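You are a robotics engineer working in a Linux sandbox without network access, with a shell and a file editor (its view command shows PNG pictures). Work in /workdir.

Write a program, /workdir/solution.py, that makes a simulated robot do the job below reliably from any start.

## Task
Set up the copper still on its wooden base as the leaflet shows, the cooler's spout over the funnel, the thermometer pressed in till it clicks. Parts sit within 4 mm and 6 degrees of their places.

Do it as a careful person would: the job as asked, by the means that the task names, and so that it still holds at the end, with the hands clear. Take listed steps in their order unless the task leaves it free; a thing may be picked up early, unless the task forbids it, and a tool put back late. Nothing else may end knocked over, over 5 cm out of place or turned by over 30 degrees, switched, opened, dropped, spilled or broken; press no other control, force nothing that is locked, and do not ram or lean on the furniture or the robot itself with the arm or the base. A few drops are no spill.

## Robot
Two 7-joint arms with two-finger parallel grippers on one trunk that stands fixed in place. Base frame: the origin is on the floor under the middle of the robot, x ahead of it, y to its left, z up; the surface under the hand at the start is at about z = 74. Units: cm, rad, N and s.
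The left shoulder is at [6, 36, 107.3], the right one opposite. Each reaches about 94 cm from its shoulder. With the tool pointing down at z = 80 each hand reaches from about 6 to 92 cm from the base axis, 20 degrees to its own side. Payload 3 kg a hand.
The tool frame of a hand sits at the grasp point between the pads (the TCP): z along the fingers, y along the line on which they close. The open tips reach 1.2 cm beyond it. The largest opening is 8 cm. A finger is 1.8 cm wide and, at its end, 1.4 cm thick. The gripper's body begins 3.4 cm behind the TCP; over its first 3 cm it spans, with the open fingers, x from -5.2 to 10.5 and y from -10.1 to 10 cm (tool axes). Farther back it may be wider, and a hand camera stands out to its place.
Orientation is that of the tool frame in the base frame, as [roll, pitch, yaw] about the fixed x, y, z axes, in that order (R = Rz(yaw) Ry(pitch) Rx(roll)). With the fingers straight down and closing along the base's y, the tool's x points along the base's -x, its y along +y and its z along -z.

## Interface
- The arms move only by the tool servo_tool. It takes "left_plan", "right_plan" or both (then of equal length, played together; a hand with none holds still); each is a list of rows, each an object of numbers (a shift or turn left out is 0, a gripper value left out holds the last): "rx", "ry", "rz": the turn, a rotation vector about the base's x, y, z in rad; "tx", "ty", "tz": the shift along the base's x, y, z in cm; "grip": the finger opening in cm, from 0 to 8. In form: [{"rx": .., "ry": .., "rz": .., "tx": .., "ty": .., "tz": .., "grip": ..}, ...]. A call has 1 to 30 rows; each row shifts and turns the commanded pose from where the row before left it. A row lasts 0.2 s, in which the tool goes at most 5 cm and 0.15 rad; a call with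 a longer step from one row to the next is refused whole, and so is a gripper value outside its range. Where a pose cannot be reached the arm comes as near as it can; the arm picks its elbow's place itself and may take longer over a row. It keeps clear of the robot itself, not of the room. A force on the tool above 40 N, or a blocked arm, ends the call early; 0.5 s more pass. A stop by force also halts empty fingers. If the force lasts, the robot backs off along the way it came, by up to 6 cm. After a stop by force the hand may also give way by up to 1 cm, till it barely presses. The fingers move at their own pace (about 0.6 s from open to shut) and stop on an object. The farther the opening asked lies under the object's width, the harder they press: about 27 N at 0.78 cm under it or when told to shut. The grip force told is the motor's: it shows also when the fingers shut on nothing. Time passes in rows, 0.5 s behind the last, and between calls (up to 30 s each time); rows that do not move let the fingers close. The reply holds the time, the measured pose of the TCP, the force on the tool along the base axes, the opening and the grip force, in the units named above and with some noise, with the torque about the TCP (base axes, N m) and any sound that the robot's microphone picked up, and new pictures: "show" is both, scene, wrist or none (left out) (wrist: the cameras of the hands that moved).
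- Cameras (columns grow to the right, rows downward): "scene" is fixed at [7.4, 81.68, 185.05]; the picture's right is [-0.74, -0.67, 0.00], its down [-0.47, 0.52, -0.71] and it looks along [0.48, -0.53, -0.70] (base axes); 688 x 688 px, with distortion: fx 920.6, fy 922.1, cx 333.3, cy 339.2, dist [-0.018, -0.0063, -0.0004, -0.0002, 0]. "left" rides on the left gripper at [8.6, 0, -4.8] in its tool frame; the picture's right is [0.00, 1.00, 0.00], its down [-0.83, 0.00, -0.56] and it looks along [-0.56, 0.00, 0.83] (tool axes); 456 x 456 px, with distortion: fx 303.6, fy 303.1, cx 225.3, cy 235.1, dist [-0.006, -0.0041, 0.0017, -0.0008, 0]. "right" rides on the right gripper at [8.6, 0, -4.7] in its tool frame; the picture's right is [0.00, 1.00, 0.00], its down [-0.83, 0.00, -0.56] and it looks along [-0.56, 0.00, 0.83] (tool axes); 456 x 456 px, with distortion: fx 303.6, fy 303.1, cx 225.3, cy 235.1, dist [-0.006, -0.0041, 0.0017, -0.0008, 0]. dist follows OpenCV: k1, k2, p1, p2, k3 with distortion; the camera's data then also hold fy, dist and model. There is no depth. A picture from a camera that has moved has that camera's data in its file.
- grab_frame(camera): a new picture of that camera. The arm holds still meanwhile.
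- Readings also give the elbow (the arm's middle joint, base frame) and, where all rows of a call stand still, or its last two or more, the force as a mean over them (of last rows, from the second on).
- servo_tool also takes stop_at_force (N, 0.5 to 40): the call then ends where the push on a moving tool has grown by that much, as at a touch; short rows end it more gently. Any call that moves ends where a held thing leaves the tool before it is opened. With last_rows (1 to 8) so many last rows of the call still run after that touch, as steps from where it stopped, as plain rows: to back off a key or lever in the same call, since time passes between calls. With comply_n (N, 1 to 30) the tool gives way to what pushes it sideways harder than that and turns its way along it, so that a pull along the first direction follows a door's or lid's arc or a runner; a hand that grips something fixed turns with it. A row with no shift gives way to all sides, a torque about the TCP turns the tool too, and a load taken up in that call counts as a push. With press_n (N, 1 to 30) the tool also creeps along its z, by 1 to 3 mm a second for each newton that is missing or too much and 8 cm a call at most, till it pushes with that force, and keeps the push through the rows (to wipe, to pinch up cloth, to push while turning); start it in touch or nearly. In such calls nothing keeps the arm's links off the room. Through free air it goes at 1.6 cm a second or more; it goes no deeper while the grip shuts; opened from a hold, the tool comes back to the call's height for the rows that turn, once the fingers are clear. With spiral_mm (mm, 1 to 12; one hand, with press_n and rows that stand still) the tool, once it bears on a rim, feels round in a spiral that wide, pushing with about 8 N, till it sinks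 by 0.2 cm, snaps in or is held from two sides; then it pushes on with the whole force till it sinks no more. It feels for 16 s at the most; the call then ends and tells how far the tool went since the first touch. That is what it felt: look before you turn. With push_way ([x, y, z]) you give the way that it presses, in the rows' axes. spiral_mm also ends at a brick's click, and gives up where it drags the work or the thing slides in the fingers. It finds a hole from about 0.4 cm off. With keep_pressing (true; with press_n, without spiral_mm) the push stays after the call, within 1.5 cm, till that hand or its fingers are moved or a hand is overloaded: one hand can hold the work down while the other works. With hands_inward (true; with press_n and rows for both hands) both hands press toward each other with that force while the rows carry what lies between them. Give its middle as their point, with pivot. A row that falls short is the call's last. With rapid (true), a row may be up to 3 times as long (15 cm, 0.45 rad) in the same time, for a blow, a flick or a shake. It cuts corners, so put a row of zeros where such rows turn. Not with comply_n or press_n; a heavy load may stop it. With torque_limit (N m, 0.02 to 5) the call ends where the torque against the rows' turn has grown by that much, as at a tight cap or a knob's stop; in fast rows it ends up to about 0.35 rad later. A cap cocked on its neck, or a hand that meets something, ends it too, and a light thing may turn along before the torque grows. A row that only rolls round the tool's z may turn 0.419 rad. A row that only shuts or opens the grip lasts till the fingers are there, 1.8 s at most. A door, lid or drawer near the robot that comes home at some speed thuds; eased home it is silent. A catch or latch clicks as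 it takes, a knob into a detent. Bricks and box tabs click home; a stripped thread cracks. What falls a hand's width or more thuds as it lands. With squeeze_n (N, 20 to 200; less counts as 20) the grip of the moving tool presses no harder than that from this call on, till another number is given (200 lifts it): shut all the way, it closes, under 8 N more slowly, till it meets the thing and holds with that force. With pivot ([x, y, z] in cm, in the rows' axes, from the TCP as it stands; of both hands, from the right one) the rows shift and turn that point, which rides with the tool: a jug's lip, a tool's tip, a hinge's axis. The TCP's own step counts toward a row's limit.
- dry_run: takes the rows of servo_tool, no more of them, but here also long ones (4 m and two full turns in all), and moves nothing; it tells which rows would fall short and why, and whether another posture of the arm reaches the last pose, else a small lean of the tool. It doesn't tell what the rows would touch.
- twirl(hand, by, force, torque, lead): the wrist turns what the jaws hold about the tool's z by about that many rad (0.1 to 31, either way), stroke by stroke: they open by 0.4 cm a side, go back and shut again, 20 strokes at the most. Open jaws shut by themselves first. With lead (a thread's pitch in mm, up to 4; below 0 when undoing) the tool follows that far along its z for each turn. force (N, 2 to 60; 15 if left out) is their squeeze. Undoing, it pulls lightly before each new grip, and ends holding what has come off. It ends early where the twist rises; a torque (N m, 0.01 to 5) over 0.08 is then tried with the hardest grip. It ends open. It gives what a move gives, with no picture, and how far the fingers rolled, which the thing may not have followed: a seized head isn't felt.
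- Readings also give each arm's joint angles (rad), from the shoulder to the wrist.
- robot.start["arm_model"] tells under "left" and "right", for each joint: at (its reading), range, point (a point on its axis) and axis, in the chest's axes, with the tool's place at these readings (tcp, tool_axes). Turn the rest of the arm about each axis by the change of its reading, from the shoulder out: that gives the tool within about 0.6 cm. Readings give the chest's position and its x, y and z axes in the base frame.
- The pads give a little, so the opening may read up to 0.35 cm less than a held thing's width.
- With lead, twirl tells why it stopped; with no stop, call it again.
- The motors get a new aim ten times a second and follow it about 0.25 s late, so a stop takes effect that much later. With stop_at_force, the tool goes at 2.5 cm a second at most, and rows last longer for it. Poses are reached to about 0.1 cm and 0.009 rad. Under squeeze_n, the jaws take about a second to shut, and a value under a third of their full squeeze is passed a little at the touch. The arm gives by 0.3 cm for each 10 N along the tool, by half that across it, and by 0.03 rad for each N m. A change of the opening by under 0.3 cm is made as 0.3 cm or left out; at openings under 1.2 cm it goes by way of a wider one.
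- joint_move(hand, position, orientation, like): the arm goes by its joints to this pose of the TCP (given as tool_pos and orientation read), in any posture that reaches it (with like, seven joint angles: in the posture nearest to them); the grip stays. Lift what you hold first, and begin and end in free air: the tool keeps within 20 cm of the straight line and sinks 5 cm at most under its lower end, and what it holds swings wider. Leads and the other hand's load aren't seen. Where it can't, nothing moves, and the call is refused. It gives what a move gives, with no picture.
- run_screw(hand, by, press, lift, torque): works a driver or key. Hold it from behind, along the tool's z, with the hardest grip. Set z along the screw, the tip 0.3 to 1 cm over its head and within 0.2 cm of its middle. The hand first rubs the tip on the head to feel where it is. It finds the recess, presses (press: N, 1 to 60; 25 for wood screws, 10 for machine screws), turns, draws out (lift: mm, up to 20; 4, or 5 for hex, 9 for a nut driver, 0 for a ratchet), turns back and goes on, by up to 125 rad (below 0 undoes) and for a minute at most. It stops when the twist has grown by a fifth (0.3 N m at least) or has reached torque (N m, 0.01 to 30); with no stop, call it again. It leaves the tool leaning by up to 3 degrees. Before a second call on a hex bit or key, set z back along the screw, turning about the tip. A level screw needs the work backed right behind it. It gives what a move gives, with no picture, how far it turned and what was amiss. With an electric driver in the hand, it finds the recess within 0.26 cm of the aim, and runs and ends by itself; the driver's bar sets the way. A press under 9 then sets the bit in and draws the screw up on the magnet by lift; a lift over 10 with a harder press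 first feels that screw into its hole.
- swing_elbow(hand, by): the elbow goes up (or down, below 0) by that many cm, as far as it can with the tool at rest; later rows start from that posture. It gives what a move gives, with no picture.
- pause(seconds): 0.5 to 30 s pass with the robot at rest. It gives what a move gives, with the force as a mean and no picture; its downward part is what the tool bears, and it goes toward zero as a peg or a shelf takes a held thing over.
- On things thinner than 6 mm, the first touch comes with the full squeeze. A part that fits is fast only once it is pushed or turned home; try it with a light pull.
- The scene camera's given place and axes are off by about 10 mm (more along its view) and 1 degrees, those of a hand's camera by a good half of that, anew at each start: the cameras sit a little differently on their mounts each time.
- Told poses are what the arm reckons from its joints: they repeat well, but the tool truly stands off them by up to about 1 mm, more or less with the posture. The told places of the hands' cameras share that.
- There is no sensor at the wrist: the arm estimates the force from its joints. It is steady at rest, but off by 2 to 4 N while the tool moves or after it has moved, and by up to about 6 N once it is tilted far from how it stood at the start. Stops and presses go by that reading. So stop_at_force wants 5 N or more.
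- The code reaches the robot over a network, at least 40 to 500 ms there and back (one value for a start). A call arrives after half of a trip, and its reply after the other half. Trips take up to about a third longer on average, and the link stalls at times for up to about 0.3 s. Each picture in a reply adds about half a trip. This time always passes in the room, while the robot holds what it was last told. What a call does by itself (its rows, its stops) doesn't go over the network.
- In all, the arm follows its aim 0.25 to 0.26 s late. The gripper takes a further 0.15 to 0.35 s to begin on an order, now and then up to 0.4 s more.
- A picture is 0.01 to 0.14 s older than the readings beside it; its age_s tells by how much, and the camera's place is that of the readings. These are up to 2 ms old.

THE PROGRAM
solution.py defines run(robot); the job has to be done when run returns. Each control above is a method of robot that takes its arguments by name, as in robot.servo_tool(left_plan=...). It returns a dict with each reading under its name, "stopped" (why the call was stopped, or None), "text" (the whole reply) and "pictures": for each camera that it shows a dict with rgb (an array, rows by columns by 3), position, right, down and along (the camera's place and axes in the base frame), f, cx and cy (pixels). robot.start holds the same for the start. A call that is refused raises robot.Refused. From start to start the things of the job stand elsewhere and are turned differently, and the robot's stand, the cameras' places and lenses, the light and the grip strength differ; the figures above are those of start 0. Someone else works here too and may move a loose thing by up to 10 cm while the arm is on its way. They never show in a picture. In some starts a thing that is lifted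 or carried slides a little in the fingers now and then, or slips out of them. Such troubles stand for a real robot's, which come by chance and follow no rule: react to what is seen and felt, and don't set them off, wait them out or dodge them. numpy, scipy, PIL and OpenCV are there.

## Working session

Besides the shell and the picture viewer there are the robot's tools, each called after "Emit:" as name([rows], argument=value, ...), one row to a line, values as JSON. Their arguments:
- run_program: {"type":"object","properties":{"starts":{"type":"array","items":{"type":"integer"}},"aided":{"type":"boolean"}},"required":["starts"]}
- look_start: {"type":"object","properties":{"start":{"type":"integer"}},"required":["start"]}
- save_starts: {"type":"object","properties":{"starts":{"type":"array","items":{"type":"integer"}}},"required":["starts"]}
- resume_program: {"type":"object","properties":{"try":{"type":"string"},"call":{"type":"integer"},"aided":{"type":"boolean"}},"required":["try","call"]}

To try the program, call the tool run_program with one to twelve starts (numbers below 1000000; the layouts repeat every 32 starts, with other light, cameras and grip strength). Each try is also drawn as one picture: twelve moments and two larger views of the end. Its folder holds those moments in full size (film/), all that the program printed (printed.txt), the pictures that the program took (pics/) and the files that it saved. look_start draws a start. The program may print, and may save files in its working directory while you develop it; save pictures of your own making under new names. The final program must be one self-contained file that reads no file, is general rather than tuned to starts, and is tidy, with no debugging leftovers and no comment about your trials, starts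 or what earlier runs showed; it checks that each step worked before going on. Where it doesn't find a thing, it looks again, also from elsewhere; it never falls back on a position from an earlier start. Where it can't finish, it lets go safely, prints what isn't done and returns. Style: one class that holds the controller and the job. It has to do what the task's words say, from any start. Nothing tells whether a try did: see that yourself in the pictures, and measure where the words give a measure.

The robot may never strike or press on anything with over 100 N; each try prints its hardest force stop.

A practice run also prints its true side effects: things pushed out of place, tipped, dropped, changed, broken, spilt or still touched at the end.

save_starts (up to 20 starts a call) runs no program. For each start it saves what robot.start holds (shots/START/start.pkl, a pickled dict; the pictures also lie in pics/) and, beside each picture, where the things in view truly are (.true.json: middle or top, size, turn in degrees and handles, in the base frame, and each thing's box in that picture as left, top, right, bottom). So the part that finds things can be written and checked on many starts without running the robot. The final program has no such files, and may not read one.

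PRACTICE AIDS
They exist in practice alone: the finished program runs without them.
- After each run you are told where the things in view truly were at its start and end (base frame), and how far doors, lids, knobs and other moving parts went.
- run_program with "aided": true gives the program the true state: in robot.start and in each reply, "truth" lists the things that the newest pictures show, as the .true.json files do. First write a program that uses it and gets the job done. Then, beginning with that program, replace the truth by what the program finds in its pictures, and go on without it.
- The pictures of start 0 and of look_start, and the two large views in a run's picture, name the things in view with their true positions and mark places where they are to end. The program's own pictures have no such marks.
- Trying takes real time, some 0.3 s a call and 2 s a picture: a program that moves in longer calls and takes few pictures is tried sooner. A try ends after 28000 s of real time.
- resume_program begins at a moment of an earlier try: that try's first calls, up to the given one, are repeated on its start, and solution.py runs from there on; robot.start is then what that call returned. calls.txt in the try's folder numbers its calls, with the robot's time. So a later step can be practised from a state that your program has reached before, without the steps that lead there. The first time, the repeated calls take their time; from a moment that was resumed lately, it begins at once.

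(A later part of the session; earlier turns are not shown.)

```bash
cd /workdir/dev && wc -l src/* && cat build.sh && cat src/10_head.py src/20_models.py src/25_job.py
```

```text
   74 src/10_head.py
  129 src/20_models.py
  125 src/25_job.py
  110 src/30_pictures.py
  402 src/40_class.py
   81 src/50_survey.py
  261 src/60_work.py
    3 src/90_run.py
 1185 total
#!/bin/bash
cd /workdir/dev
cat src/*.py > still.py
if [ -n "$1" ]; then cat still.py devwrap.py $1 > ../solution.py; else cp still.py ../solution.py; fi
"""Set up the copper still on its wooden base, in the order of the leaflet.

Every thing has a small 3-D model. The hand cameras find it by colour, then fit the model's outline
to the edges in the pictures; the same fit calibrates the cameras. Units: cm, rad, N.
"""
from types import SimpleNamespace as Record

import cv2
import numpy as np
from scipy.optimize import least_squares
from scipy.spatial import cKDTree
from scipy.spatial.transform import Rotation


# ---------------------------------------------------------------- poses (4 x 4 matrices)

def pose(shift=(0, 0, 0), turn=(0, 0, 0)):
    T = np.eye(4)
    T[:3, :3] = cv2.Rodrigues(np.array(turn, float))[0]
    T[:3, 3] = shift
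    return T


def spin(angle):
    return pose(turn=(0, 0, angle))


def inverse(T):
    out = np.eye(4)
    out[:3, :3] = T[:3, :3].T
    out[:3, 3] = -T[:3, :3].T @ T[:3, 3]
    return out


def apply(T, points):
    return np.asarray(points, float) @ T[:3, :3].T + T[:3, 3]


def raised(T, height):
    return pose((0, 0, height)) @ T


def backed(tool, distance):
    """A tool pose drawn back as nearly upward as the slot between its fingers allows."""
    back = tool.copy()
    back[..., :3, 3] += distance * unit([0, 0, 1] - tool[..., 2, 1:2] * tool[..., :3, 1])
    return back


def difference(start, end):
    """The shift and the turn, about the base axes, that lead from one pose to another."""
    return end[:3, 3] - start[:3, 3], Rotation.from_matrix(end[:3, :3] @ start[:3, :3].T).as_rotvec()


def heading(T):
    return np.arctan2(T[1, 0], T[0, 0])


def lean(T):
    return np.arccos(np.clip(T[2, 2], -1, 1))


def wrap(angle, period=2 * np.pi):
    return (angle + period / 2) % period - period / 2


def lattice(*axes):
    return np.stack(np.meshgrid(*axes), -1).reshape(-1, len(axes))


def unit(v):
    return v / (np.linalg.norm(v, axis=-1, keepdims=True) + 1e-12)


# ---------------------------------------------------------------- models of the things

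def skin(rings, paints, crease=0.6):
    """Faces and edges of a surface through rings of points; one paint letter for each band."""
    count, sides = rings.shape[:2]
    paints = np.array(list(paints.ljust(count - 1, paints[-1])))
    onward = np.roll(rings, -1, axis=1)
    a, b, c, d = rings[:-1], onward[:-1], onward[1:], rings[1:]
    normal = unit(np.cross(c - a, d - b))
    beside = np.roll(normal, 1, axis=1)
    closed = np.allclose(rings[0], rings[-1])
    below = np.concatenate([normal[-1:] if closed else normal[:1], normal])
    above = np.concatenate([normal, normal[-1:]])
    sharp = (below * above).sum(-1) < np.cos(crease)
    sharp[1:-1] |= (paints[1:] != paints[:-1])[:, None]
    last = count - closed

    def flat(*arrays):
        return np.concatenate([array.reshape(-1, *array.shape[2:]) for array in arrays])

    return dict(faces=flat(np.stack([a, b, c], 2), np.stack([a, c, d], 2)), normals=flat(normal, normal),
                paints=np.tile(np.repeat(paints, sides), 2),
                start=flat(rings[:last], a), end=flat(onward[:last], d),
                side1=flat(below[:last], beside), side2=flat(above[:last], normal),
                sharp=flat(sharp[:last], (beside * normal).sum(-1) < 0.2))


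def circle(sides):
    """A polygon whose mean radius is 1."""
    angle = np.arange(sides) * 2 * np.pi / sides
    return np.array([np.cos(angle), np.sin(angle)]) * (1 + 3.3 / sides ** 2)


def lathe(profile, paints, at=(0, 0, 0)):
    """A body of revolution; its (radius, height) profile runs up the outside."""
    radius, height = np.array(profile, float).T
    cos, sin = circle(int(np.clip(8 * round(radius.max() + 1.7), 16, 48)))
    rings = np.stack([np.outer(radius, cos), np.outer(radius, sin), np.outer(height, np.ones_like(cos))], -1)
    return skin(rings + at, paints)


def tube(path, radius, paint, across, sides=12):
    path = np.array(path, float)
    steps = unit(np.diff(path, axis=0))
    along = unit(np.r_[steps[:1], steps[1:] + steps[:-1], steps[-1:]])
    u = unit(np.cross(across, along))
    cos, sin = radius * circle(sides)[..., None]
    return skin(path[:, None] + u[:, None] * cos + np.cross(along, u)[:, None] * sin, paint, crease=2)


def box(low, high, paint, T=np.eye(4)):
    (x0, y0, z0), (x1, y1, z1) = low, high
    corners = np.array([[x0, y0], [x1, y0], [x1, y1], [x0, y1]])
    middle = np.tile(corners.mean(0), (4, 1))
    levels = (middle, z0), (corners, z0), (corners, z1), (middle, z1)
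    return skin(apply(T, [np.c_[xy, np.full(4, z)] for xy, z in levels]), paint)


def solid(*pieces):
    """Joins pieces into one shape, with evenly spread points on its surface."""
    shape = Record(**{key: np.concatenate([piece[key] for piece in pieces]) for key in pieces[0]})
    a, b, c = shape.faces.transpose(1, 0, 2)
    area = np.linalg.norm(np.cross(b - a, c - a), axis=1) / 2
    random = np.random.default_rng(0)
    count = int(max(600, 5 * area.sum()))
    face = random.choice(len(area), count, p=area / area.sum())
    shape.spots = (shape.faces[face] * random.dirichlet((1, 1, 1), count)[..., None]).sum(1)
    shape.spot_normals, shape.spot_paints = shape.normals[face], shape.paints[face]
    shape.faces, shape.normals, shape.paints = (each[area > 1e-6] for each in (shape.faces, shape.normals, shape.paints))
    shape.middle = (shape.spots.min(0) + shape.spots.max(0)) / 2
    shape.radius = np.linalg.norm(shape.spots - shape.middle, axis=1).max()
    return shape


def helix(radius, pitch, top, angles):
    return np.c_[radius * np.cos(angles), radius * np.sin(angles), top + pitch * (angles - angles[-1]) / (2 * np.pi)]


# Paints: b brass, c copper, d dark wood, g green, k black, o light wood, s steel, t teal, u blue, w white.
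COIL_TOP = lathe([(0.35, 8.49), (1.13, 9.08), (1.13, 11.19), (0.82, 11.19), (0.61, 10.97), (0.61, 9.4), (0, 9.4)],
                 "cbbbbc")
SOCKET = solid(COIL_TOP)
SHAPES = dict(
    base=solid(
        box((-14.96, -9.48, 0), (14.96, 9.48, 1.85), "d"),
        lathe([(4.2, 2), (4.2, 2.51), (2.45, 2.51), (2.45, 2)], "b", at=(-7.5, 3, 0)),
        lathe([(2.9, 2), (2.9, 2.48), (2.5, 2.48), (2.5, 2)], "b", at=(7.5, -5.5, 0)),
        lathe([(2.79, 2), (2.79, 2.43), (0.96, 3.18), (0.96, 9.13), (4.58, 9.13), (4.58, 10.5), (4.22, 10.5),
               (4.03, 10.16), (4.03, 9.5), (0, 9.5)], "k", at=(7.5, 3, 0))),
    burner=solid(lathe([(0, 0), (2.39, 0), (2.39, 2.13), (0.69, 2.75), (0.69, 3.25), (0.38, 3.25), (0.38, 3.86),
                        (0, 3.86)], "bbbbbw")),
    stove=solid(
        lathe([(4.3, 0), (4.63, 0), (4.63, 1.19), (4.3, 1.19), (4.3, 0)], "k"),
        lathe([(4.3, 4.6), (4.63, 4.6), (4.63, 6.16), (4.3, 6.16), (4.3, 4.6)], "k"),
        *(box((4.34, -0.48, 1.1), (4.61, 0.48, 4.7), "k", spin(k * np.pi / 3)) for k in range(6))),
    pot=solid(lathe([(0, 0), (3.9, 0), (4.2, 0.3), (4.2, 0.8), (5.1, 1.35), (5.38, 2), (5.55, 2.7), (5.55, 3.4),
                     (5.47, 4.1), (5.14, 4.9), (4.69, 5.5), (4.12, 6.1), (3.3, 6.7), (2.45, 7.12), (2.45, 9.8),
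                     (2.25, 9.8), (2.25, 6), (0, 6)], "c")),
    sieve=solid(lathe([(0, 0), (1.87, 0), (2.13, 0.33), (2.13, 4.02), (2.47, 4.02), (2.47, 4.32), (1.96, 4.32),
                       (0.59, 4.46), (0.59, 6.6), (0.39, 6.81), (0, 6.81)], "ssssssgs")),
    dome=solid(lathe([(0, 0), (2.87, 0), (2.87, 1.46), (3.43, 2.1), (3.78, 2.9), (3.73, 3.7), (3.26, 4.7), (2.13, 5.7),
                      (1.14, 6.47), (1.14, 8.6), (0.82, 8.6), (0.61, 8.4), (0.61, 6), (0, 6)], "ccccccccbbbc")),
    flask=solid(lathe([(0, 0), (2.39, 0), (2.39, 1.55), (1.1, 3.4), (1.1, 4.67), (0.74, 4.67), (0.74, 3), (0, 3)],
                      "t")),
    funnel=solid(lathe([(0, 0), (0.45, 0), (0.68, 0.3), (0.68, 0.87), (1.92, 1.9), (1.92, 2.75), (1.95, 2.84),
                        (1.69, 2.84), (1.69, 2.02), (0, 1)], "sssssuus")),
    cooler=solid(
        lathe([(0, 0), (3.97, 0), (3.97, 8.44), (3.73, 8.44), (3.73, 0.3), (0, 0.3)], "c"),
        *(lathe([(3.9, z), (4.04, z), (4.04, z + 0.4), (3.9, z + 0.4)], "b") for z in (2.12, 6.72)),
        tube([(0, -3.9, 0.83), (0, -7.91, 0.71), (0, -8.51, 0.33)], 0.37, "b", across=(1, 0, 0))),
    coil=solid(
        tube(helix(3.21, 1.09, 6.25, np.linspace(-32, 0.3, 100)), 0.35, "c", across=(0, 0, 1), sides=8),
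        tube([(3.08, 0.95, 6.25), (1.2, 2.02, 6.49), (0.24, 0.34, 7.11), (0, 0, 7.95), (0, 0, 8.7)], 0.35, "c",
             across=(1, -0.1, 0), sides=8),
        lathe([(3.52, 0), (3.52, 0.25), (2.74, 0.25), (2.74, 0), (3.52, 0)], "c"),
        COIL_TOP),
    pipe=solid(
        lathe([(0, 3.6), (0.38, 3.6), (0.55, 3.95), (0.55, 5), (1.04, 5), (1.04, 5.58), (0.77, 5.58), (0.77, 9.18),
               (0.44, 9.18), (0.27, 8.93), (0.27, 7), (0, 7)], "bbbbbbc", at=(-7.5, 0, 0)),
        lathe([(0, 0), (0.38, 0), (0.55, 0.35), (0.55, 1.4), (1.04, 1.4), (1.04, 1.98), (0, 1.98)], "b", at=(7.5, 0, 0)),
        tube([(-6.84, 0, 6.45), (-3.46, 0, 8.34), (1.57, 0, 7.78), (6.95, 0, 4.87), (7.5, 0, 3.78), (7.5, 0, 1.9)],
             0.56, "c", across=(0, 1, 0))),
    thermometer=solid(lathe([(0, 0), (0.22, 0.3), (0.22, 2.1), (0.7, 2.1), (0.7, 3.07), (1.69, 3.07), (1.69, 4.27),
                             (1.48, 4.43), (0, 4.43)], "ssbbsssw")),
    holder=solid(box((-9.78, -3.18, 0), (-5.51, 3.18, 6.54), "o"), box((-5.51, -3.18, 0), (9.78, 3.18, 2.94), "o")),
    block=solid(box((-4.98, -2.49, 0), (4.98, 2.49, 2.96), "o")),
)


# Mean and spread of (log red/green, log blue/green, log brightness) against the table top.
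COLOURS = dict(
    b=((0.25, -0.63, -0.55), (0.09, 0.20, 0.55)), c=((0.52, -0.48, -0.75), (0.14, 0.22, 0.70)),
    d=((0.24, -0.24, -0.65), (0.05, 0.07, 0.45)), g=((-0.16, -0.31, -0.80), (0.06, 0.10, 0.50)),
    k=((0.00, 0.00, -1.25), (0.07, 0.09, 0.38)), o=((0.20, -0.34, -0.40), (0.05, 0.09, 0.45)),
    s=((0.00, -0.04, -0.30), (0.06, 0.10, 0.45)), t=((-0.27, -0.04, -0.05), (0.11, 0.07, 0.50)),
    u=((0.00, 0.27, -0.55), (0.07, 0.13, 0.50)), w=((-0.02, 0.01, 0.30), (0.05, 0.06, 0.30)),
)

# What stands in what at the start.
RACKS = dict(holder=dict(pipe=pose((0, 0, 1.6))),
             block=dict(funnel=pose((2.7, 0, 1.9)), thermometer=pose((-2.7, 0, 0.88))))


def step(hand, on, seat, depth, grip, width, folds=0, wall=0.0):
    """One step of the leaflet: the part sits at `seat` in the frame of the part `on`, `depth` below where it
    first touches. It is held at the height `grip`, where it is `width` thick: across its axis, or by its wall
    at the radius `wall`. It fits in `folds` turns about its axis (0: in any)."""
    return Record(hand=hand, on=on, seat=seat, depth=depth, grip=grip, width=width, folds=folds, wall=wall)


STEPS = dict(
    burner=step("left", "base", (-7.5, 3, 2.0), 0.6, 2.05, 4.72),
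    stove=step("left", "base", (-7.5, 3, 2.0), 0.6, 5.4, 0.42, folds=6, wall=4.49),
    pot=step("left", "stove", (0, 0, 5.2), 1.0, 8.9, 4.9),
    sieve=step("left", "pot", (0, 0, 5.8), 4.0, 6.1, 1.1),
    dome=step("left", "pot", (0, 0, 8.9), 1.2, 7.9, 2.28),
    flask=step("left", "base", (7.5, -5.5, 2.0), 0.6, 4.6, 2.13),
    funnel=step("right", "flask", (0, 0, 3.6), 1.1, 2.55, 3.72),
    cooler=step("right", "base", (7.5, 3, 9.5), 1.0, 7.5, 0.38, folds=1, wall=3.87),
    coil=step("right", "cooler", (0, 0, 0.4), 8.1, 10.3, 2.24),
    pipe=step("right", "dome", (7.5, 0, 3.6), 1.4, 8.09, 1.1, folds=1),
    thermometer=step("left", "pipe", (-7.5, 0, 7.1), 2.1, 3.7, 3.31),
)
SUPPORTS = {name: [part.on] + ["coil"] * (name == "pipe") for name, part in STEPS.items()}
LOOSE = "pot", "cooler", "stove", "holder", "block", "dome", "coil", "burner", "sieve", "flask"
KEYED = {"base": 1, "holder": 1, "block": 1, "pipe": 1, "cooler": 1, "stove": 6, "coil": 1}


def resting(name, T):
    """A part turned as T, with its middle over the origin and its lowest point on it."""
    shape = SHAPES[name]
    return pose(-np.r_[apply(T, shape.middle)[:2], apply(T, shape.spots)[:, 2].min()]) @ T


def any_way_up(name, pitch=0.22):
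    """Evenly spread ways in which a fallen part may lie."""
    turns = []
    for tip in np.linspace(0, np.pi, 1 + 2 * round(np.pi / 2 / pitch)):
        for yaw in np.linspace(0, 2 * np.pi, max(1, round(2 * np.pi * np.sin(tip) / pitch)), endpoint=False):
            for twist in np.arange(0, 2 * np.pi, pitch) if name == "pipe" else [0]:
                turns.append(spin(yaw) @ pose(turn=(0, tip, 0)) @ spin(twist))
    return np.array([resting(name, T) for T in turns if name != "pipe" or abs(T[2, 0]) < 0.6])


# ---------------------------------------------------------------- the robot

DOWN = np.diag([-1.0, 1, -1, 1])
SHOULDERS = dict(left=np.array([6, 36, 107.3]), right=np.array([6, -36, 107.3]))
OTHER = dict(left="right", right="left")
UPPER_ARM, FOREARM, WRIST_OFFSET, WRIST_TO_TCP = 32.66, 39.28, 8.8, 20.7
FULL_STRETCH = 71.6
GAPE = 1.6
TABLE_HEIGHT = 74.05
WORK_AREA = (48, 104), (-48, 58)

FINGER = solid(box((-1.05, -0.05, -1.1), (1.05, 1.6, 1.35), "k"), box((-1.3, 0.6, -4), (1.3, 2.7, -0.3), "w"))
PALM = solid(box((-2.8, -10.3, -11), (2.8, 10.3, -3.4), "w"), box((-5.3, -5.3, -30), (5.3, 5.3, -11), "w"))

# Balls (x, y, z, radius) that cover the hand and, from its pad outward, a finger.
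HAND_BALLS = np.array(
    [(x, y, -4.8, 1.35) for x in (-0.9, 0.9) for y in np.linspace(-8.8, 8.8, 13)]
    + [(0, y, -8, 2.9) for y in np.linspace(-7.4, 7.4, 7)]
    + [(-3.7, y, z, 1.6) for y in (-0.8, 0.8) for z in (-5, -7)]
    + [(9, 0, -5.6, 2.3), (6, 0, -8.2, 1.3), (0, 0, -14, 5.2), (0, 0, -20, 5.5), (0, 0, -26, 6)])
FINGER_BALLS = np.array([(-0.35, 0.7, 0.5, 0.72), (0.35, 0.7, 0.5, 0.72), (-0.35, 0.8, -0.6, 0.8),
                         (0.35, 0.8, -0.6, 0.8), (0, 1.3, -2.2, 1.3)])


def finger_balls(opening):
    one = FINGER_BALLS + [0, opening / 2, 0, 0]
    return np.r_[one, one * [1, -1, 1, 1]]


def tool_pose(point, yaw=0.0, tilt=0.0):
    """Fingers down, leaning by `tilt` so that they point away along the direction `yaw`."""
    return pose(point, (0, 0, yaw)) @ pose(turn=(0, -tilt, 0)) @ DOWN


def posture(hand, tools):
    """For tool poses: the distance from shoulder to wrist, the wrist's roll, and how far it is bent back."""
    z = tools[..., :3, 2]
    flange = tools[..., :3, 3] - WRIST_TO_TCP * z - SHOULDERS[hand]
    outward = unit(flange * [1, 1, 0])
    forward = unit(outward - (outward * z).sum(-1, keepdims=True) * z)
    across = flange - (flange * z).sum(-1, keepdims=True) * z
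    far = np.linalg.norm(flange, axis=-1, keepdims=True) > 70
    wrist = flange - WRIST_OFFSET * np.where(far, unit(across), forward)
    stretch = np.linalg.norm(wrist, axis=-1)
    roll = np.arctan2((forward * tools[..., :3, 1]).sum(-1), -(forward * tools[..., :3, 0]).sum(-1))
    opening = np.clip((FOREARM ** 2 + stretch ** 2 - UPPER_ARM ** 2) / (2 * FOREARM * stretch), -1, 1)
    slope = np.arccos(opening) - np.arcsin(wrist[..., 2] / stretch) + 0.21
    return stretch, roll, slope - np.arctan2(-z[..., 2], (z * outward).sum(-1))


def grips_for(name):
    """Tool poses in a part's frame, by kind of grip and by turn about its axis, and how awkward each kind is."""
    part = STEPS[name]
    if name == "pipe":
        kinds = [(roll, pitch) for roll in np.arange(-0.7, 0.71, 0.1) for pitch in np.arange(0, 0.61, 0.1)]
        tube_frame = pose((-1, 0, part.grip), (0, 0.115, 0))
        grips = [[tube_frame @ pose(turn=(roll, 0, 0)) @ tool_pose((0, 0, 0), np.pi, pitch)] for roll, pitch in kinds]
        return np.array(grips), np.array([2 * roll ** 2 + 2 * pitch ** 2 for roll, pitch in kinds])
    kinds = [(tilt, side) for tilt in np.arange(0, 1.0, 0.08) for side in {part.wall, -part.wall}]
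    grips = [[spin(turn) @ tool_pose((0, side, part.grip + 1.2 * (np.cos(tilt) - 1) + 0.9 * np.sin(tilt)), 0, tilt)
              for turn in np.arange(36) * np.pi / 18] for tilt, side in kinds]
    return np.array(grips), np.array([3 * tilt ** 2 for tilt, _ in kinds])


class GiveUp(Exception):
    """The job can't be finished."""


class Slipped(Exception):
    """The part has left the fingers."""
```

```bash
cd /workdir/dev && cat src/30_pictures.py src/40_class.py
```

```text
# ---------------------------------------------------------------- pictures

DIRECTIONS = 8
TRUST = 0.1
EDGY, PAINTED = 0.08, 0.06


def camera_pose(picture):
    T = pose(picture["position"])
    T[:3, :3] = Rotation.from_matrix(np.array([picture[k] for k in ("right", "down", "along")]).T).as_matrix()
    return T


def make_view(picture):
    """An undistorted picture with its colour gradients."""
    lens = np.array([[picture["f"], 0, picture["cx"]], [0, picture.get("fy", picture["f"]), picture["cy"]], [0, 0, 1]])
    distortion = np.array(picture.get("dist", np.zeros(5)), float)
    rgb = cv2.undistort(np.ascontiguousarray(picture["rgb"]), lens, distortion)
    lab = cv2.cvtColor(rgb.astype(np.float32) / 255, cv2.COLOR_RGB2Lab) * np.float32([1, 1.3, 1.3])
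    lab = cv2.GaussianBlur(lab, (0, 0), 0.7)
    gx, gy = cv2.Scharr(lab, -1, 1, 0, scale=1 / 32), cv2.Scharr(lab, -1, 0, 1, scale=1 / 32)
    return Record(rgb=rgb, focal=np.diag(lens)[:2], centre=lens[:2, 2], size=np.array(rgb.shape[1::-1]), gx=gx, gy=gy)


def project(view, points):
    return points[..., :2] / np.maximum(points[..., 2:], 0.1) * view.focal + view.centre


def inside(view, pixels):
    return ((pixels > 4) & (pixels < view.size - 5)).all(-1)


def sample(image, pixels):
    """The image at a 2-D array of pixels."""
    return cv2.remap(image, pixels.astype(np.float32), None, cv2.INTER_LINEAR)


def unhidden(points, bodies):
    """Which points no body hides; the points and the (shape, pose) pairs are in the camera's frame."""
    clear = np.ones(len(points), bool)
    if not len(points):
        return clear
    rays = points[:, :2] / points[:, 2:]
    for shape, T in bodies:
        middle = apply(T, shape.middle)
        nearest = np.clip(points @ middle / (points ** 2).sum(1), 0, 1)[:, None] * points
        behind = np.flatnonzero(clear & (np.linalg.norm(nearest - middle, axis=1) < shape.radius + 0.3))
        if not len(behind):
            continue
        facing = ((inverse(T)[:3, 3] - shape.faces[:, 0]) * shape.normals).sum(1) > 1e-3
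        faces = apply(T, shape.faces[facing])
        flat = faces[..., :2] / np.maximum(faces[..., 2:], 1e-3)
        faces = faces[(flat.max(1) > rays[behind].min(0)).all(1) & (flat.min(1) < rays[behind].max(0)).all(1)]
        dual = np.cross(faces[:, [1, 2, 0]], faces[:, [2, 0, 1]])
        dual /= (dual[:, 0] * faces[:, 0]).sum(1)[:, None, None] + 1e-12
        u, v, w = np.einsum("fki,pi->kfp", dual.astype(np.float32), points[behind].astype(np.float32), optimize=True)
        clear[behind] = ~((u > 0) & (v > 0) & (w > 0) & (u + v + w > 1 + 0.15 / points[behind, 2])).any(0)
    return clear


def contour(view, shape, T, spacing):
    """Evenly spaced points on the silhouette and creases of a shape that is posed in the camera's frame, and the
    normals of these lines in the picture."""
    to_eye = inverse(T)[:3, 3] - shape.start
    front1, front2 = (to_eye * shape.side1).sum(1) > 0, (to_eye * shape.side2).sum(1) > 0
    drawn = np.flatnonzero((front1 != front2) | (shape.sharp & front1))
    a, b = apply(T, shape.start[drawn]), apply(T, shape.end[drawn])
    stroke = project(view, b) - project(view, a)
    length = np.linalg.norm(stroke, axis=1) * (np.minimum(a[:, 2], b[:, 2]) > 1.5)
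    total = np.cumsum(length)
    marks = np.arange(spacing / 2, length.sum() - 1e-6, spacing)
    edge = np.searchsorted(total, marks)
    points = b[edge] + ((total[edge] - marks) / length[edge])[:, None] * (a - b)[edge]
    return points, unit(stroke[edge])[:, ::-1] * [1, -1]


def showing(view, points, normals, T, screens):
    """The part of a contour that is in the picture and not hidden, with its points in the frame T."""
    keep = np.flatnonzero(inside(view, project(view, points)))
    keep = keep[unhidden(points[keep], screens)]
    return Record(points=apply(inverse(T), points[keep]), pixels=project(view, points[keep]), normals=normals[keep])


def edge_merit(gx, gy, normals):
    """How strong a colour gradient is along the normals, and how much (0 to 1) it looks like an edge across them."""
    nx, ny = normals[..., :1], normals[..., 1:]
    across = np.linalg.norm(gx * nx + gy * ny, axis=-1)
    merit = np.maximum(across - 1.5 * np.linalg.norm(gx * ny - gy * nx, axis=-1) - 0.4, 0)
    return across, merit / (merit + 2)


def edge_strength(view, pixels, normals, smear=(0,)):
    normals = normals.astype(np.float32)
    gx, gy = (np.mean([sample(g, pixels + shift * normals[..., ::-1] * [1, -1]) for shift in smear], axis=0)
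              for g in (view.gx, view.gy))
    return edge_merit(gx, gy, normals)


def match(view, line, reach):
    """For each point of an outline: the offset along its normal to the likeliest edge, and that edge's merit."""
    offsets = np.arange(-reach - 0.5, reach + 0.51, 0.5)
    normals = line.normals[:, None]
    strength, merit = edge_strength(view, line.pixels[:, None] + offsets[:, None] * normals, normals, (-1.2, 0, 1.2))
    before, here, after = strength[:, :-2], strength[:, 1:-1], strength[:, 2:]
    merit = merit[:, 1:-1] * (here >= before) * (here > after)
    best = np.arange(len(merit)), (merit * np.exp(-(offsets[1:-1] / reach) ** 2)).argmax(1)
    fraction = (before[best] - after[best]) / np.minimum(before[best] - 2 * here[best] + after[best], -1e-6)
    return offsets[1:-1][best[1]] + 0.25 * np.clip(fraction, -1, 1), merit[best]


def paint_maps(view, white):
    """How much (0 to 1) each pixel looks like each paint, given the table's colour in this picture."""
    colour = np.log(cv2.GaussianBlur(view.rgb.astype(np.float32), (0, 0), 0.8) + 4) - white
    tone = np.dstack([colour[..., 0] - colour[..., 1], colour[..., 2] - colour[..., 1], colour.mean(-1)])
    return {paint: np.float32((1 + (((tone - mean) / spread) ** 2).sum(-1) / 8) ** -3)
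            for paint, (mean, spread) in COLOURS.items()}


def edge_maps(view):
    """For each direction: how much an edge that runs across it passes near a pixel, less the clutter there."""
    maps = []
    for angle in np.arange(DIRECTIONS) * np.pi / DIRECTIONS:
        merit = edge_merit(view.gx, view.gy, np.float32([np.cos(angle), np.sin(angle)]))[1]
        maps.append(cv2.GaussianBlur(cv2.dilate(merit, np.ones((5, 5))), (0, 0), 1.0))
    return maps - np.mean(maps, axis=0)


def probes(view, shape, T):
    """Points of a shape, posed in the camera's frame, and for each the cue (edge direction or paint) due there."""
    points, normals = contour(view, shape, T, spacing=2.5 + 0.6 * shape.radius)
    direction = np.round(np.arctan2(normals[:, 1], normals[:, 0]) * DIRECTIONS / np.pi).astype(int) % DIRECTIONS
    spots = apply(T, shape.spots[:80])
    facing = (shape.spot_normals[:80] @ T[:3, :3].T * unit(spots)).sum(1) < -0.3
    paint = DIRECTIONS + np.searchsorted(list(COLOURS), shape.spot_paints[:80][facing])
    return np.r_[points, spots[facing]], np.r_[direction, paint]


class StillBuilder:
    """The controller and the job."""

    def __init__(self, robot):
        self.robot = robot
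        self.now = dict(robot.start)
        self.camera = {hand: inverse(self.tool(hand)) @ camera_pose(robot.start["pictures"][hand]) for hand in OTHER}
        self.mount = {hand: np.eye(4) for hand in OTHER}
        self.table = TABLE_HEIGHT
        self.at = {}
        self.leaflet = np.zeros((1, 3))
        self.held = None
        self.done = []

    # ------------------------------------------------------------ moving

    def tool(self, hand):
        T = pose(self.now[hand + "_tool_pos"])
        T[:3, :3] = Rotation.from_euler("xyz", self.now[hand + "_orientation"]).as_matrix()
        return T

    def opening(self, hand):
        return self.now[hand + "_gripper_width"]

    def servo(self, hand, rows, **options):
        """Plays the rows; tells whether all of them ran."""
        reply = self.robot.servo_tool(**{hand + "_plan": rows}, **options)
        self.now.update(reply)
        if self.held:
            self.at[self.held.name] = self.tool(self.held.hand) @ self.held.grip
        return not reply["stopped"] and "out of reach" not in reply["text"]

    def move(self, hand, *goals, stride=4.0, grip=None, **options):
        """Goes through the goals in straight lines; tells whether the hand got there."""
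        rows = []
        for start, goal in zip((self.tool(hand), *goals), goals):
            shift, turn = difference(start, goal)
            count = int(np.ceil(max(np.linalg.norm(shift) / stride, np.linalg.norm(turn) / 0.14, 0.01)))
            row = dict(zip(("tx", "ty", "tz", "rx", "ry", "rz"), map(float, np.r_[shift, turn] / count)))
            rows += [row] * count + [{}]
        if grip is not None:
            rows[0] = dict(rows[0], grip=float(grip))
        while rows and self.servo(hand, rows[:30], **options):
            rows = rows[30:]
        return not rows and self.near(hand, goals[-1])

    def near(self, hand, goal):
        shift, turn = difference(self.tool(hand), goal)
        return np.linalg.norm(shift) < 0.5 and np.linalg.norm(turn) < 0.05

    def set_grip(self, hand, opening, **options):
        self.servo(hand, [{"grip": float(opening)}], **options)

    def reachable(self, hand, T, limit=FULL_STRETCH - 0.6):
        """The pose, drawn toward the shoulder as far as the arm's length asks for."""
        inward = pose(-0.3 * unit((T[:3, 3] - SHOULDERS[hand]) * [1, 1, 0]))
        for _ in range(100):
            if posture(hand, T)[0] < limit:
                break
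            T = inward @ T
        return T

    def obstacles(self, but=()):
        points = [apply(T, SHAPES[name].spots) for name, T in self.at.items() if name not in but]
        return cKDTree(np.concatenate([self.leaflet, *points]))

    @staticmethod
    def clearance(tools, balls, obstacles):
        """For each tool pose, the least distance (up to 3 cm) between its balls and the obstacles."""
        centres = np.einsum("nij,bj->nbi", tools[:, :3, :3], balls[:, :3]) + tools[:, None, :3, 3]
        gaps = np.empty(centres.shape[:2])
        for radius in set(balls[:, 3]):
            alike = balls[:, 3] == radius
            gaps[:, alike] = obstacles.query(centres[:, alike], distance_upper_bound=radius + 3)[0] - radius
        return np.minimum(gaps, centres[..., 2] - balls[:, 3] - TABLE_HEIGHT).min(1).clip(max=3)

    def travel(self, hand, goal, grip=None):
        """Goes up, across and down to the goal, no higher than the hand and its load need to pass everything."""
        start = self.tool(hand)
        balls = np.r_[HAND_BALLS, finger_balls(self.opening(hand)), finger_balls(grip or self.opening(hand))]
        load = self.held if self.held and self.held.hand == hand else None
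        if load:
            spots = apply(load.grip, SHAPES[load.name].spots[:300])
            balls = np.r_[balls, np.c_[spots, np.full(len(spots), 0.2)]]
        obstacles = self.obstacles(but=[load.name] if load else [])
        for level in min(start[2, 3], goal[2, 3]) + np.arange(0, 40, 1.5):
            corners = [self.reachable(hand, raised(T, level - T[2, 3])) if level > T[2, 3] else T
                       for T in (start, goal)]
            shift, turn = difference(*corners)
            if np.linalg.norm(turn) > 2:
                first, last = (posture(hand, T)[1] for T in corners)
                between = pose(corners[0][:3, 3] + shift / 2, (0, 0, (first - last) / 2)) @ pose(-corners[0][:3, 3])
                corners.insert(1, self.reachable(hand, between @ corners[0]))
            way = np.array([pose(a[:3, 3] + share * shift, share * turn) @ pose(-a[:3, 3]) @ a
                            for a, b in zip(corners, corners[1:]) for shift, turn in [difference(a, b)]
                            for share in np.linspace(0, 1, 30)])
            if self.clearance(way, balls, obstacles).min() > 1.6:
                break
        goals = [T for T in corners if T is not start and T is not goal] + [goal]
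        return self.move(hand, *goals, stride=3.0 if load else 4.5, grip=grip)

    def park(self, hand):
        side = np.sign(SHOULDERS[hand][1])
        rest = tool_pose((48, 42 * side, self.table + 30))
        if not self.near(hand, rest):
            self.travel(hand, rest, grip=8)

    def viewpoint(self, hand, point, distance, yaw, tilt):
        """The tool pose whose camera looks at the point from that distance."""
        T = tool_pose((0, 0, 0), yaw, tilt)
        return self.reachable(hand, pose(point - apply(T @ self.camera[hand], (0, 0, distance))) @ T)

    # ------------------------------------------------------------ seeing

    def look(self, hand):
        view = make_view(self.robot.grab_frame(camera=hand)["pictures"][hand])
        view.hand, view.paints, view.edges = hand, None, None
        view.tool = self.tool(hand)
        view.told = view.tool @ self.camera[hand]
        view.robot = [(PALM, self.tool(OTHER[hand]))]
        for each, tool in ((hand, view.tool), (OTHER[hand], self.tool(OTHER[hand]))):
            view.robot += [(FINGER, tool @ spin(turn) @ pose((0, self.opening(each) / 2, 0))) for turn in (0, np.pi)]
        view.slack = np.eye(4)
        return view

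    def from_camera(self, view):
        """What takes the base frame into the view's camera frame."""
        return inverse(view.told @ self.mount[view.hand] @ view.slack)

    def screens(self, view, but=()):
        """The bodies that may hide something in this view, in the camera's frame."""
        into = self.from_camera(view)
        things = [(SHAPES[name], T) for name, T in self.at.items() if name not in but]
        return [(shape, into @ T) for shape, T in view.robot + things]

    def trace(self, view, name, spacing=4.0):
        """What shows of a thing's outline. Of the part in the hand it is the one seen when it was taken."""
        T, screens = self.from_camera(view) @ self.at[name], self.screens(view, [name])
        if self.held and self.held.name == name:
            return showing(view, apply(T, self.held.outline.points), self.held.outline.normals, T, screens)
        shape = SOCKET if name == "coil" and name in self.done else SHAPES[name]
        return showing(view, *contour(view, shape, T, spacing), T, [*screens, (shape, T)])

    def paints(self, view):
        if view.paints is None:
            top = lattice(*(np.arange(low + 6, high - 4, 1.5) for low, high in WORK_AREA), self.table)
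            top = apply(self.from_camera(view), top)
            top = top[inside(view, project(view, top))]
            top = top[unhidden(top, self.screens(view))]
            image = np.log(view.rgb.astype(np.float32) + 4)
            colours = sample(image, project(view, top)[:, None])[:, 0] if len(top) > 20 else image.reshape(-1, 3)
            grey = np.ptp(colours, axis=1) < max(0.22, np.percentile(np.ptp(colours, axis=1), 10))
            view.paints = paint_maps(view, np.median(colours[grey], axis=0))
        return view.paints

    def evidence(self, views, name):
        """How well the views bear out a thing's pose: its share of outline on edges, the match of its colours,
        and the length of outline in view (in samples)."""
        hits, colours = [], []
        shape = SHAPES[name]
        for view in views:
            line = self.trace(view, name)
            if len(line.pixels) < 8:
                continue
            offset, merit = match(view, line, 1.5)
            hits.append((np.abs(offset) < 1.2) & (merit > 0.15))
            T = self.from_camera(view) @ self.at[name]
            spots = apply(T, shape.spots[:500])
            facing = (shape.spot_normals[:500] @ T[:3, :3].T * unit(spots)).sum(1) < -0.25
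            seen = np.flatnonzero(facing & inside(view, project(view, spots)))
            seen = seen[unhidden(spots[seen], self.screens(view))]
            for paint in set(shape.spot_paints[seen]):
                pixels = project(view, spots[seen[shape.spot_paints[seen] == paint]])
                colours.append(sample(self.paints(view)[paint], pixels[:, None])[:, 0])
        if not colours:
            return Record(edges=0.0, colour=0.0, count=0)
        hits = np.concatenate(hits)
        colour = np.average([each.mean() for each in colours], weights=np.sqrt([len(each) for each in colours]))
        return Record(edges=hits.mean(), colour=colour, count=len(hits))

    def scan(self, views, names, frame, *axes):
        """Moves the things together, on a grid of shifts and turns in `frame`, to where their outlines fit best."""
        grid = lattice(*axes)
        moves = np.tile(np.eye(4), (len(grid), 1, 1))
        moves[:, :3, :3], moves[:, :3, 3] = Rotation.from_rotvec(grid[:, 3:]).as_matrix(), grid[:, :3]
        moves = frame @ moves @ inverse(frame)
        score = -1e-3 * np.abs(grid).sum(1)
        for view in views:
            for name in names:
                line = self.trace(view, name, spacing=7)
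                some = slice(0, None, len(line.points) // 160 + 1)
                points = apply(self.at[name], line.points[some])
                for k in range(0, len(grid) if len(points) else 0, 500):
                    into = self.from_camera(view) @ moves[k:k + 500]
                    pixels = project(view, points @ into[:, :3, :3].transpose(0, 2, 1) + into[:, None, :3, 3])
                    score[k:k + 500] += edge_strength(view, pixels, line.normals[None, some])[1].sum(1) * some.step
        for name in names:
            self.at[name] = moves[score.argmax()] @ self.at[name]

    def fit(self, views, freedom, reaches=(3, 2, 1.5), mount=0.0):
        """Robust least squares of outlines against edges. `freedom` gives for each thing a frame and how far
        (six standard deviations) it may shift and turn in it; `mount` lets the camera's mounting change, too."""
        names, hand = list(freedom), views[0].hand
        cameras = np.outer([0.03 * (len(views) > 1)] * len(views) + [mount], [1, 1, 1, 0.02, 0.02, 0.02])
        spread = np.r_[[freedom[name][1] for name in names], cameras].ravel() + 1e-5
        before, mounted = {name: self.at[name] for name in names}, self.mount[hand]
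        total = np.zeros(len(spread))
        for view in views:
            view.slack = np.eye(4)
        for reach in reaches:
            slopes, offsets, merits = [np.zeros((0, len(spread)))], [[]], [[]]
            for j, view in enumerate(views):
                into = self.from_camera(view)
                for i, name in enumerate(names):
                    line = self.trace(view, name)
                    if len(line.points) < 5:
                        continue
                    points = apply(into @ self.at[name], line.points)
                    pull = line.normals * view.focal / points[:, 2:]
                    pull = np.c_[pull, -(pull * points[:, :2]).sum(1) / points[:, 2]]
                    frame = into @ freedom[name][0]
                    own = pull @ frame[:3, :3]
                    slope = np.zeros((len(points), len(spread) // 6, 6))
                    slope[:, i] = np.c_[own, np.cross(apply(inverse(frame), points), own)]
                    slope[:, len(names) + j] = slope[:, -1] = -np.c_[pull, np.cross(points, pull)]
                    slopes.append(slope.reshape(len(points), -1))
                    offset, merit = match(view, line, reach)
                    offsets.append(offset)
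                    merits.append(merit)
            slope, offset, merit = np.concatenate(slopes) * spread, np.concatenate(offsets), np.concatenate(merits)
            change = np.zeros(len(spread))
            for _ in range(6):
                weight = TRUST * merit / (1 + ((offset - slope @ change) / (0.3 * reach)) ** 2)
                change = np.linalg.solve(slope.T * weight @ slope + np.eye(len(spread)),
                                         slope.T @ (weight * offset) - total / spread)
            total += change * spread
            steps = [pose(x[:3], x[3:]) for x in total.reshape(-1, 6)]
            for name, moved in zip(names, steps):
                self.at[name] = freedom[name][0] @ moved @ inverse(freedom[name][0]) @ before[name]
            for view, moved in zip(views, steps[len(names):]):
                view.slack = moved
            self.mount[hand] = mounted @ steps[-1]

    def standing(self, name, shift=1.0, rise=0.0):
        """The freedom of a thing that stands upright."""
        return pose(self.at[name][:3, 3]), (shift, shift, rise, 0, 0, 0.2 * (name in KEYED))

    def snap_to(self, views, names, span, pitch=0.2, turn=0.0):
        """Finds things that stand together within `span` and `turn` of where they are thought to be."""
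        shifts = np.arange(-span, span + 1e-6, pitch)
        turns = np.arange(-turn, turn + 1e-6, pitch / SHAPES[names[0]].radius) if turn else 0
        self.scan(views, names, pose(self.at[names[0]][:3, 3]), shifts, shifts, 0, 0, 0, turns)
        self.fit(views, {name: self.standing(name) for name in names})

    def find_turn(self, views, name):
        """Finds which way a round thing with a spout, posts or a winding is turned."""
        if name not in ("cooler", "stove", "coil"):
            return
        start, scores = self.at[name], {}
        for turn in np.arange(0, 2 * np.pi / KEYED[name], 0.07):
            scores[turn] = 0
            for view in views:
                T = self.from_camera(view) @ start @ spin(turn)
                line = showing(view, *contour(view, SHAPES[name], T, 2.5), T, [(SHAPES[name], T)])
                if len(line.pixels):
                    scores[turn] += (edge_strength(view, line.pixels[None], line.normals[None])[1] - 0.2).sum()
        self.at[name] = start @ spin(max(scores, key=scores.get))

    def cues(self, view, bare):
        """A stack of maps, one for each edge direction and each paint, blank where known things are, but for their
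        plain faces of the paints in `bare`; the last map tells where it isn't blank."""
        taken = np.ones(view.rgb.shape[:2], np.uint8)
        taken[2:-2, 2:-2] = 0
        screens = self.screens(view)
        for shape, T in screens:
            facing = ((inverse(T)[:3, 3] - shape.faces[:, 0]) * shape.normals).sum(1) > 0
            faces = apply(T, shape.faces[facing & ~np.isin(shape.paints, list(bare))])
            for corners in project(view, faces[faces[..., 2].min(1) > 1]).round().astype(np.int32):
                cv2.fillConvexPoly(taken, corners, 1)
            if shape.paints[0] in bare:
                column, row = showing(view, *contour(view, shape, T, 2), T, screens).pixels.round().astype(int).T
                taken[row, column] = 1
        free = 1 - cv2.dilate(taken, np.ones((5, 5)))
        if view.edges is None:
            view.edges = edge_maps(view)
        return np.array([*view.edges, *self.paints(view).values(), np.ones_like(free)], np.float32) * free

    def candidates(self, views, members, turns, grid, count, bare=""):
        """Of these turns at these places, the poses in which edges and colours suit a group of (name, relative pose)
        best."""
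        cues, first = [self.cues(view, bare) for view in views], SHAPES[members[0][0]]
        main = DIRECTIONS + np.argmax([(first.spot_paints == paint).sum() for paint in COLOURS])
        signs = np.zeros((3, len(grid)))
        for view, maps in zip(views, cues):
            pixels = project(view, apply(self.from_camera(view), grid + [0, 0, 2]))[:, None]
            for sign, image in zip(signs, (maps[:DIRECTIONS].max(0), maps[main], maps[-1])):
                sign += sample(cv2.blur(image, (int(9 * first.radius),) * 2), pixels)[:, 0]
        grid = grid[(signs[:2] > np.outer((EDGY, PAINTED), signs[2] + 0.1)).all(0)]
        tiles = np.floor((grid - grid.min(0, initial=np.inf)) / 12) @ [1, 100, 0]
        sums = np.zeros((4, len(turns), len(grid)), np.float32)
        for view, maps in zip(views, cues):
            into = self.from_camera(view)
            places = apply(into, grid)
            for tile in set(tiles[inside(view, project(view, places))]):
                cells = np.flatnonzero(tiles == tile)
                shifts, middle = np.float32(places[cells] - places[cells].mean(0)), into @ pose(grid[cells].mean(0))
                for k, turn in enumerate(turns):
                    points, kinds = map(np.concatenate, zip(*(
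                        probes(view, SHAPES[name], middle @ turn @ T) for name, T in members)))
                    x, y, z = np.float32(points).T[..., None] + shifts.T[:, None]
                    column, row = (np.int32(np.clip(u / z * focal + centre + 0.5, 0, size - 1)) for u, focal, centre, size
                                   in zip((x, y), *np.float32([view.focal, view.centre, view.size])))
                    index = row * view.size[0] + column
                    sorts = np.float32([kinds < DIRECTIONS, kinds >= DIRECTIONS])
                    sums[:, k, cells] += np.r_[sorts @ maps.take(index + kinds[:, None] * maps[0].size),
                                               sorts @ maps[-1].take(index)]
        edges, colour = sums[:2] / (sums[2:] + 25)
        score, found = np.maximum(edges, 0) * (np.minimum(colour, 0.5) + 0.05), []
        while len(found) < count and score.max(initial=0) > 0.02:
            k, best = np.unravel_index(score.argmax(), score.shape)
            found.append(pose(grid[best]) @ turns[k])
            alike = np.linalg.norm((turns - turns[k])[:, :3, :3], axis=(1, 2)) < 0.7
            score[np.ix_(alike, np.linalg.norm(grid - grid[best], axis=1) < 2)] = 0
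        return found

    def search(self, views, name):
        """Looks for a standing thing, with what it holds, all over the table; tells whether it was found."""
        members = [(name, np.eye(4))] + [item for item in RACKS.get(name, {}).items() if item[0] not in self.done]
        names = [each for each, _ in members]
        for each in names:
            self.at.pop(each, None)
        swept = name in ("base", *RACKS)
        turns = np.array([spin(yaw) for yaw in np.arange(0, 2 * np.pi, 1 / SHAPES[name].radius if swept else 7)])
        grid = lattice(*(np.arange(*ends, 0.6) for ends in WORK_AREA), self.table)
        best, places = 0, {}
        for T in self.candidates(views, members, turns, grid, count=3):
            self.at.update({each: T @ relative for each, relative in members})
            self.snap_to(views, names, span=0.8, turn=0.08 * swept)
            for each in names:
                self.find_turn(views, each)
            self.fit(views, {each: self.standing(each) for each in names})
            proof = [self.evidence(views, each) for each in names]
            score = np.mean([p.edges * min(p.colour, 0.4) / 0.4 * min(p.count / 40, 1) for p in proof])
            if score > best:
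                best, places = score, {each: self.at[each] for each in names}
        for each in names:
            self.at.pop(each, None)
        self.score = best
        if best > 0.4:
            self.at.update(places)
        return best > 0.4

    def tumbling(self, name):
        """The freedom of a thing that may lie anyhow."""
        middle = self.at[name] @ pose(SHAPES[name].middle)
        return middle, (1, 1, 1, 0.2, 0.2, 0.2 * (name in KEYED))

    def locate(self, views, name, point):
        """Looks for a part that may lie anyhow near the point; tells whether it was found."""
        self.at.pop(name, None)
        span = np.arange(-9, 9.1, 0.6)
        grid = point + lattice(span, span, (0, 0.6, 1.3, 2, 2.9))
        trials = []
        for self.at[name] in self.candidates(views, [(name, np.eye(4))], any_way_up(name), grid, count=12, bare="do"):
            self.fit(views, {name: self.tumbling(name)}, reaches=(6, 5, 4, 3, 2))
            self.find_turn(views, name)
            self.fit(views, {name: self.tumbling(name)}, reaches=(3, 2, 1.5))
            proof = self.evidence(views, name)
            if proof.edges * min(proof.colour / 0.4, proof.count / 100, 1) > 0.42:
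                trials.append(((proof.edges - 0.3) * proof.colour * np.sqrt(proof.count), self.at[name], proof))
            del self.at[name]
        self.trials = trials
        if trials:
            self.at[name] = max(trials, key=lambda trial: trial[0])[1]
        return bool(trials)
```

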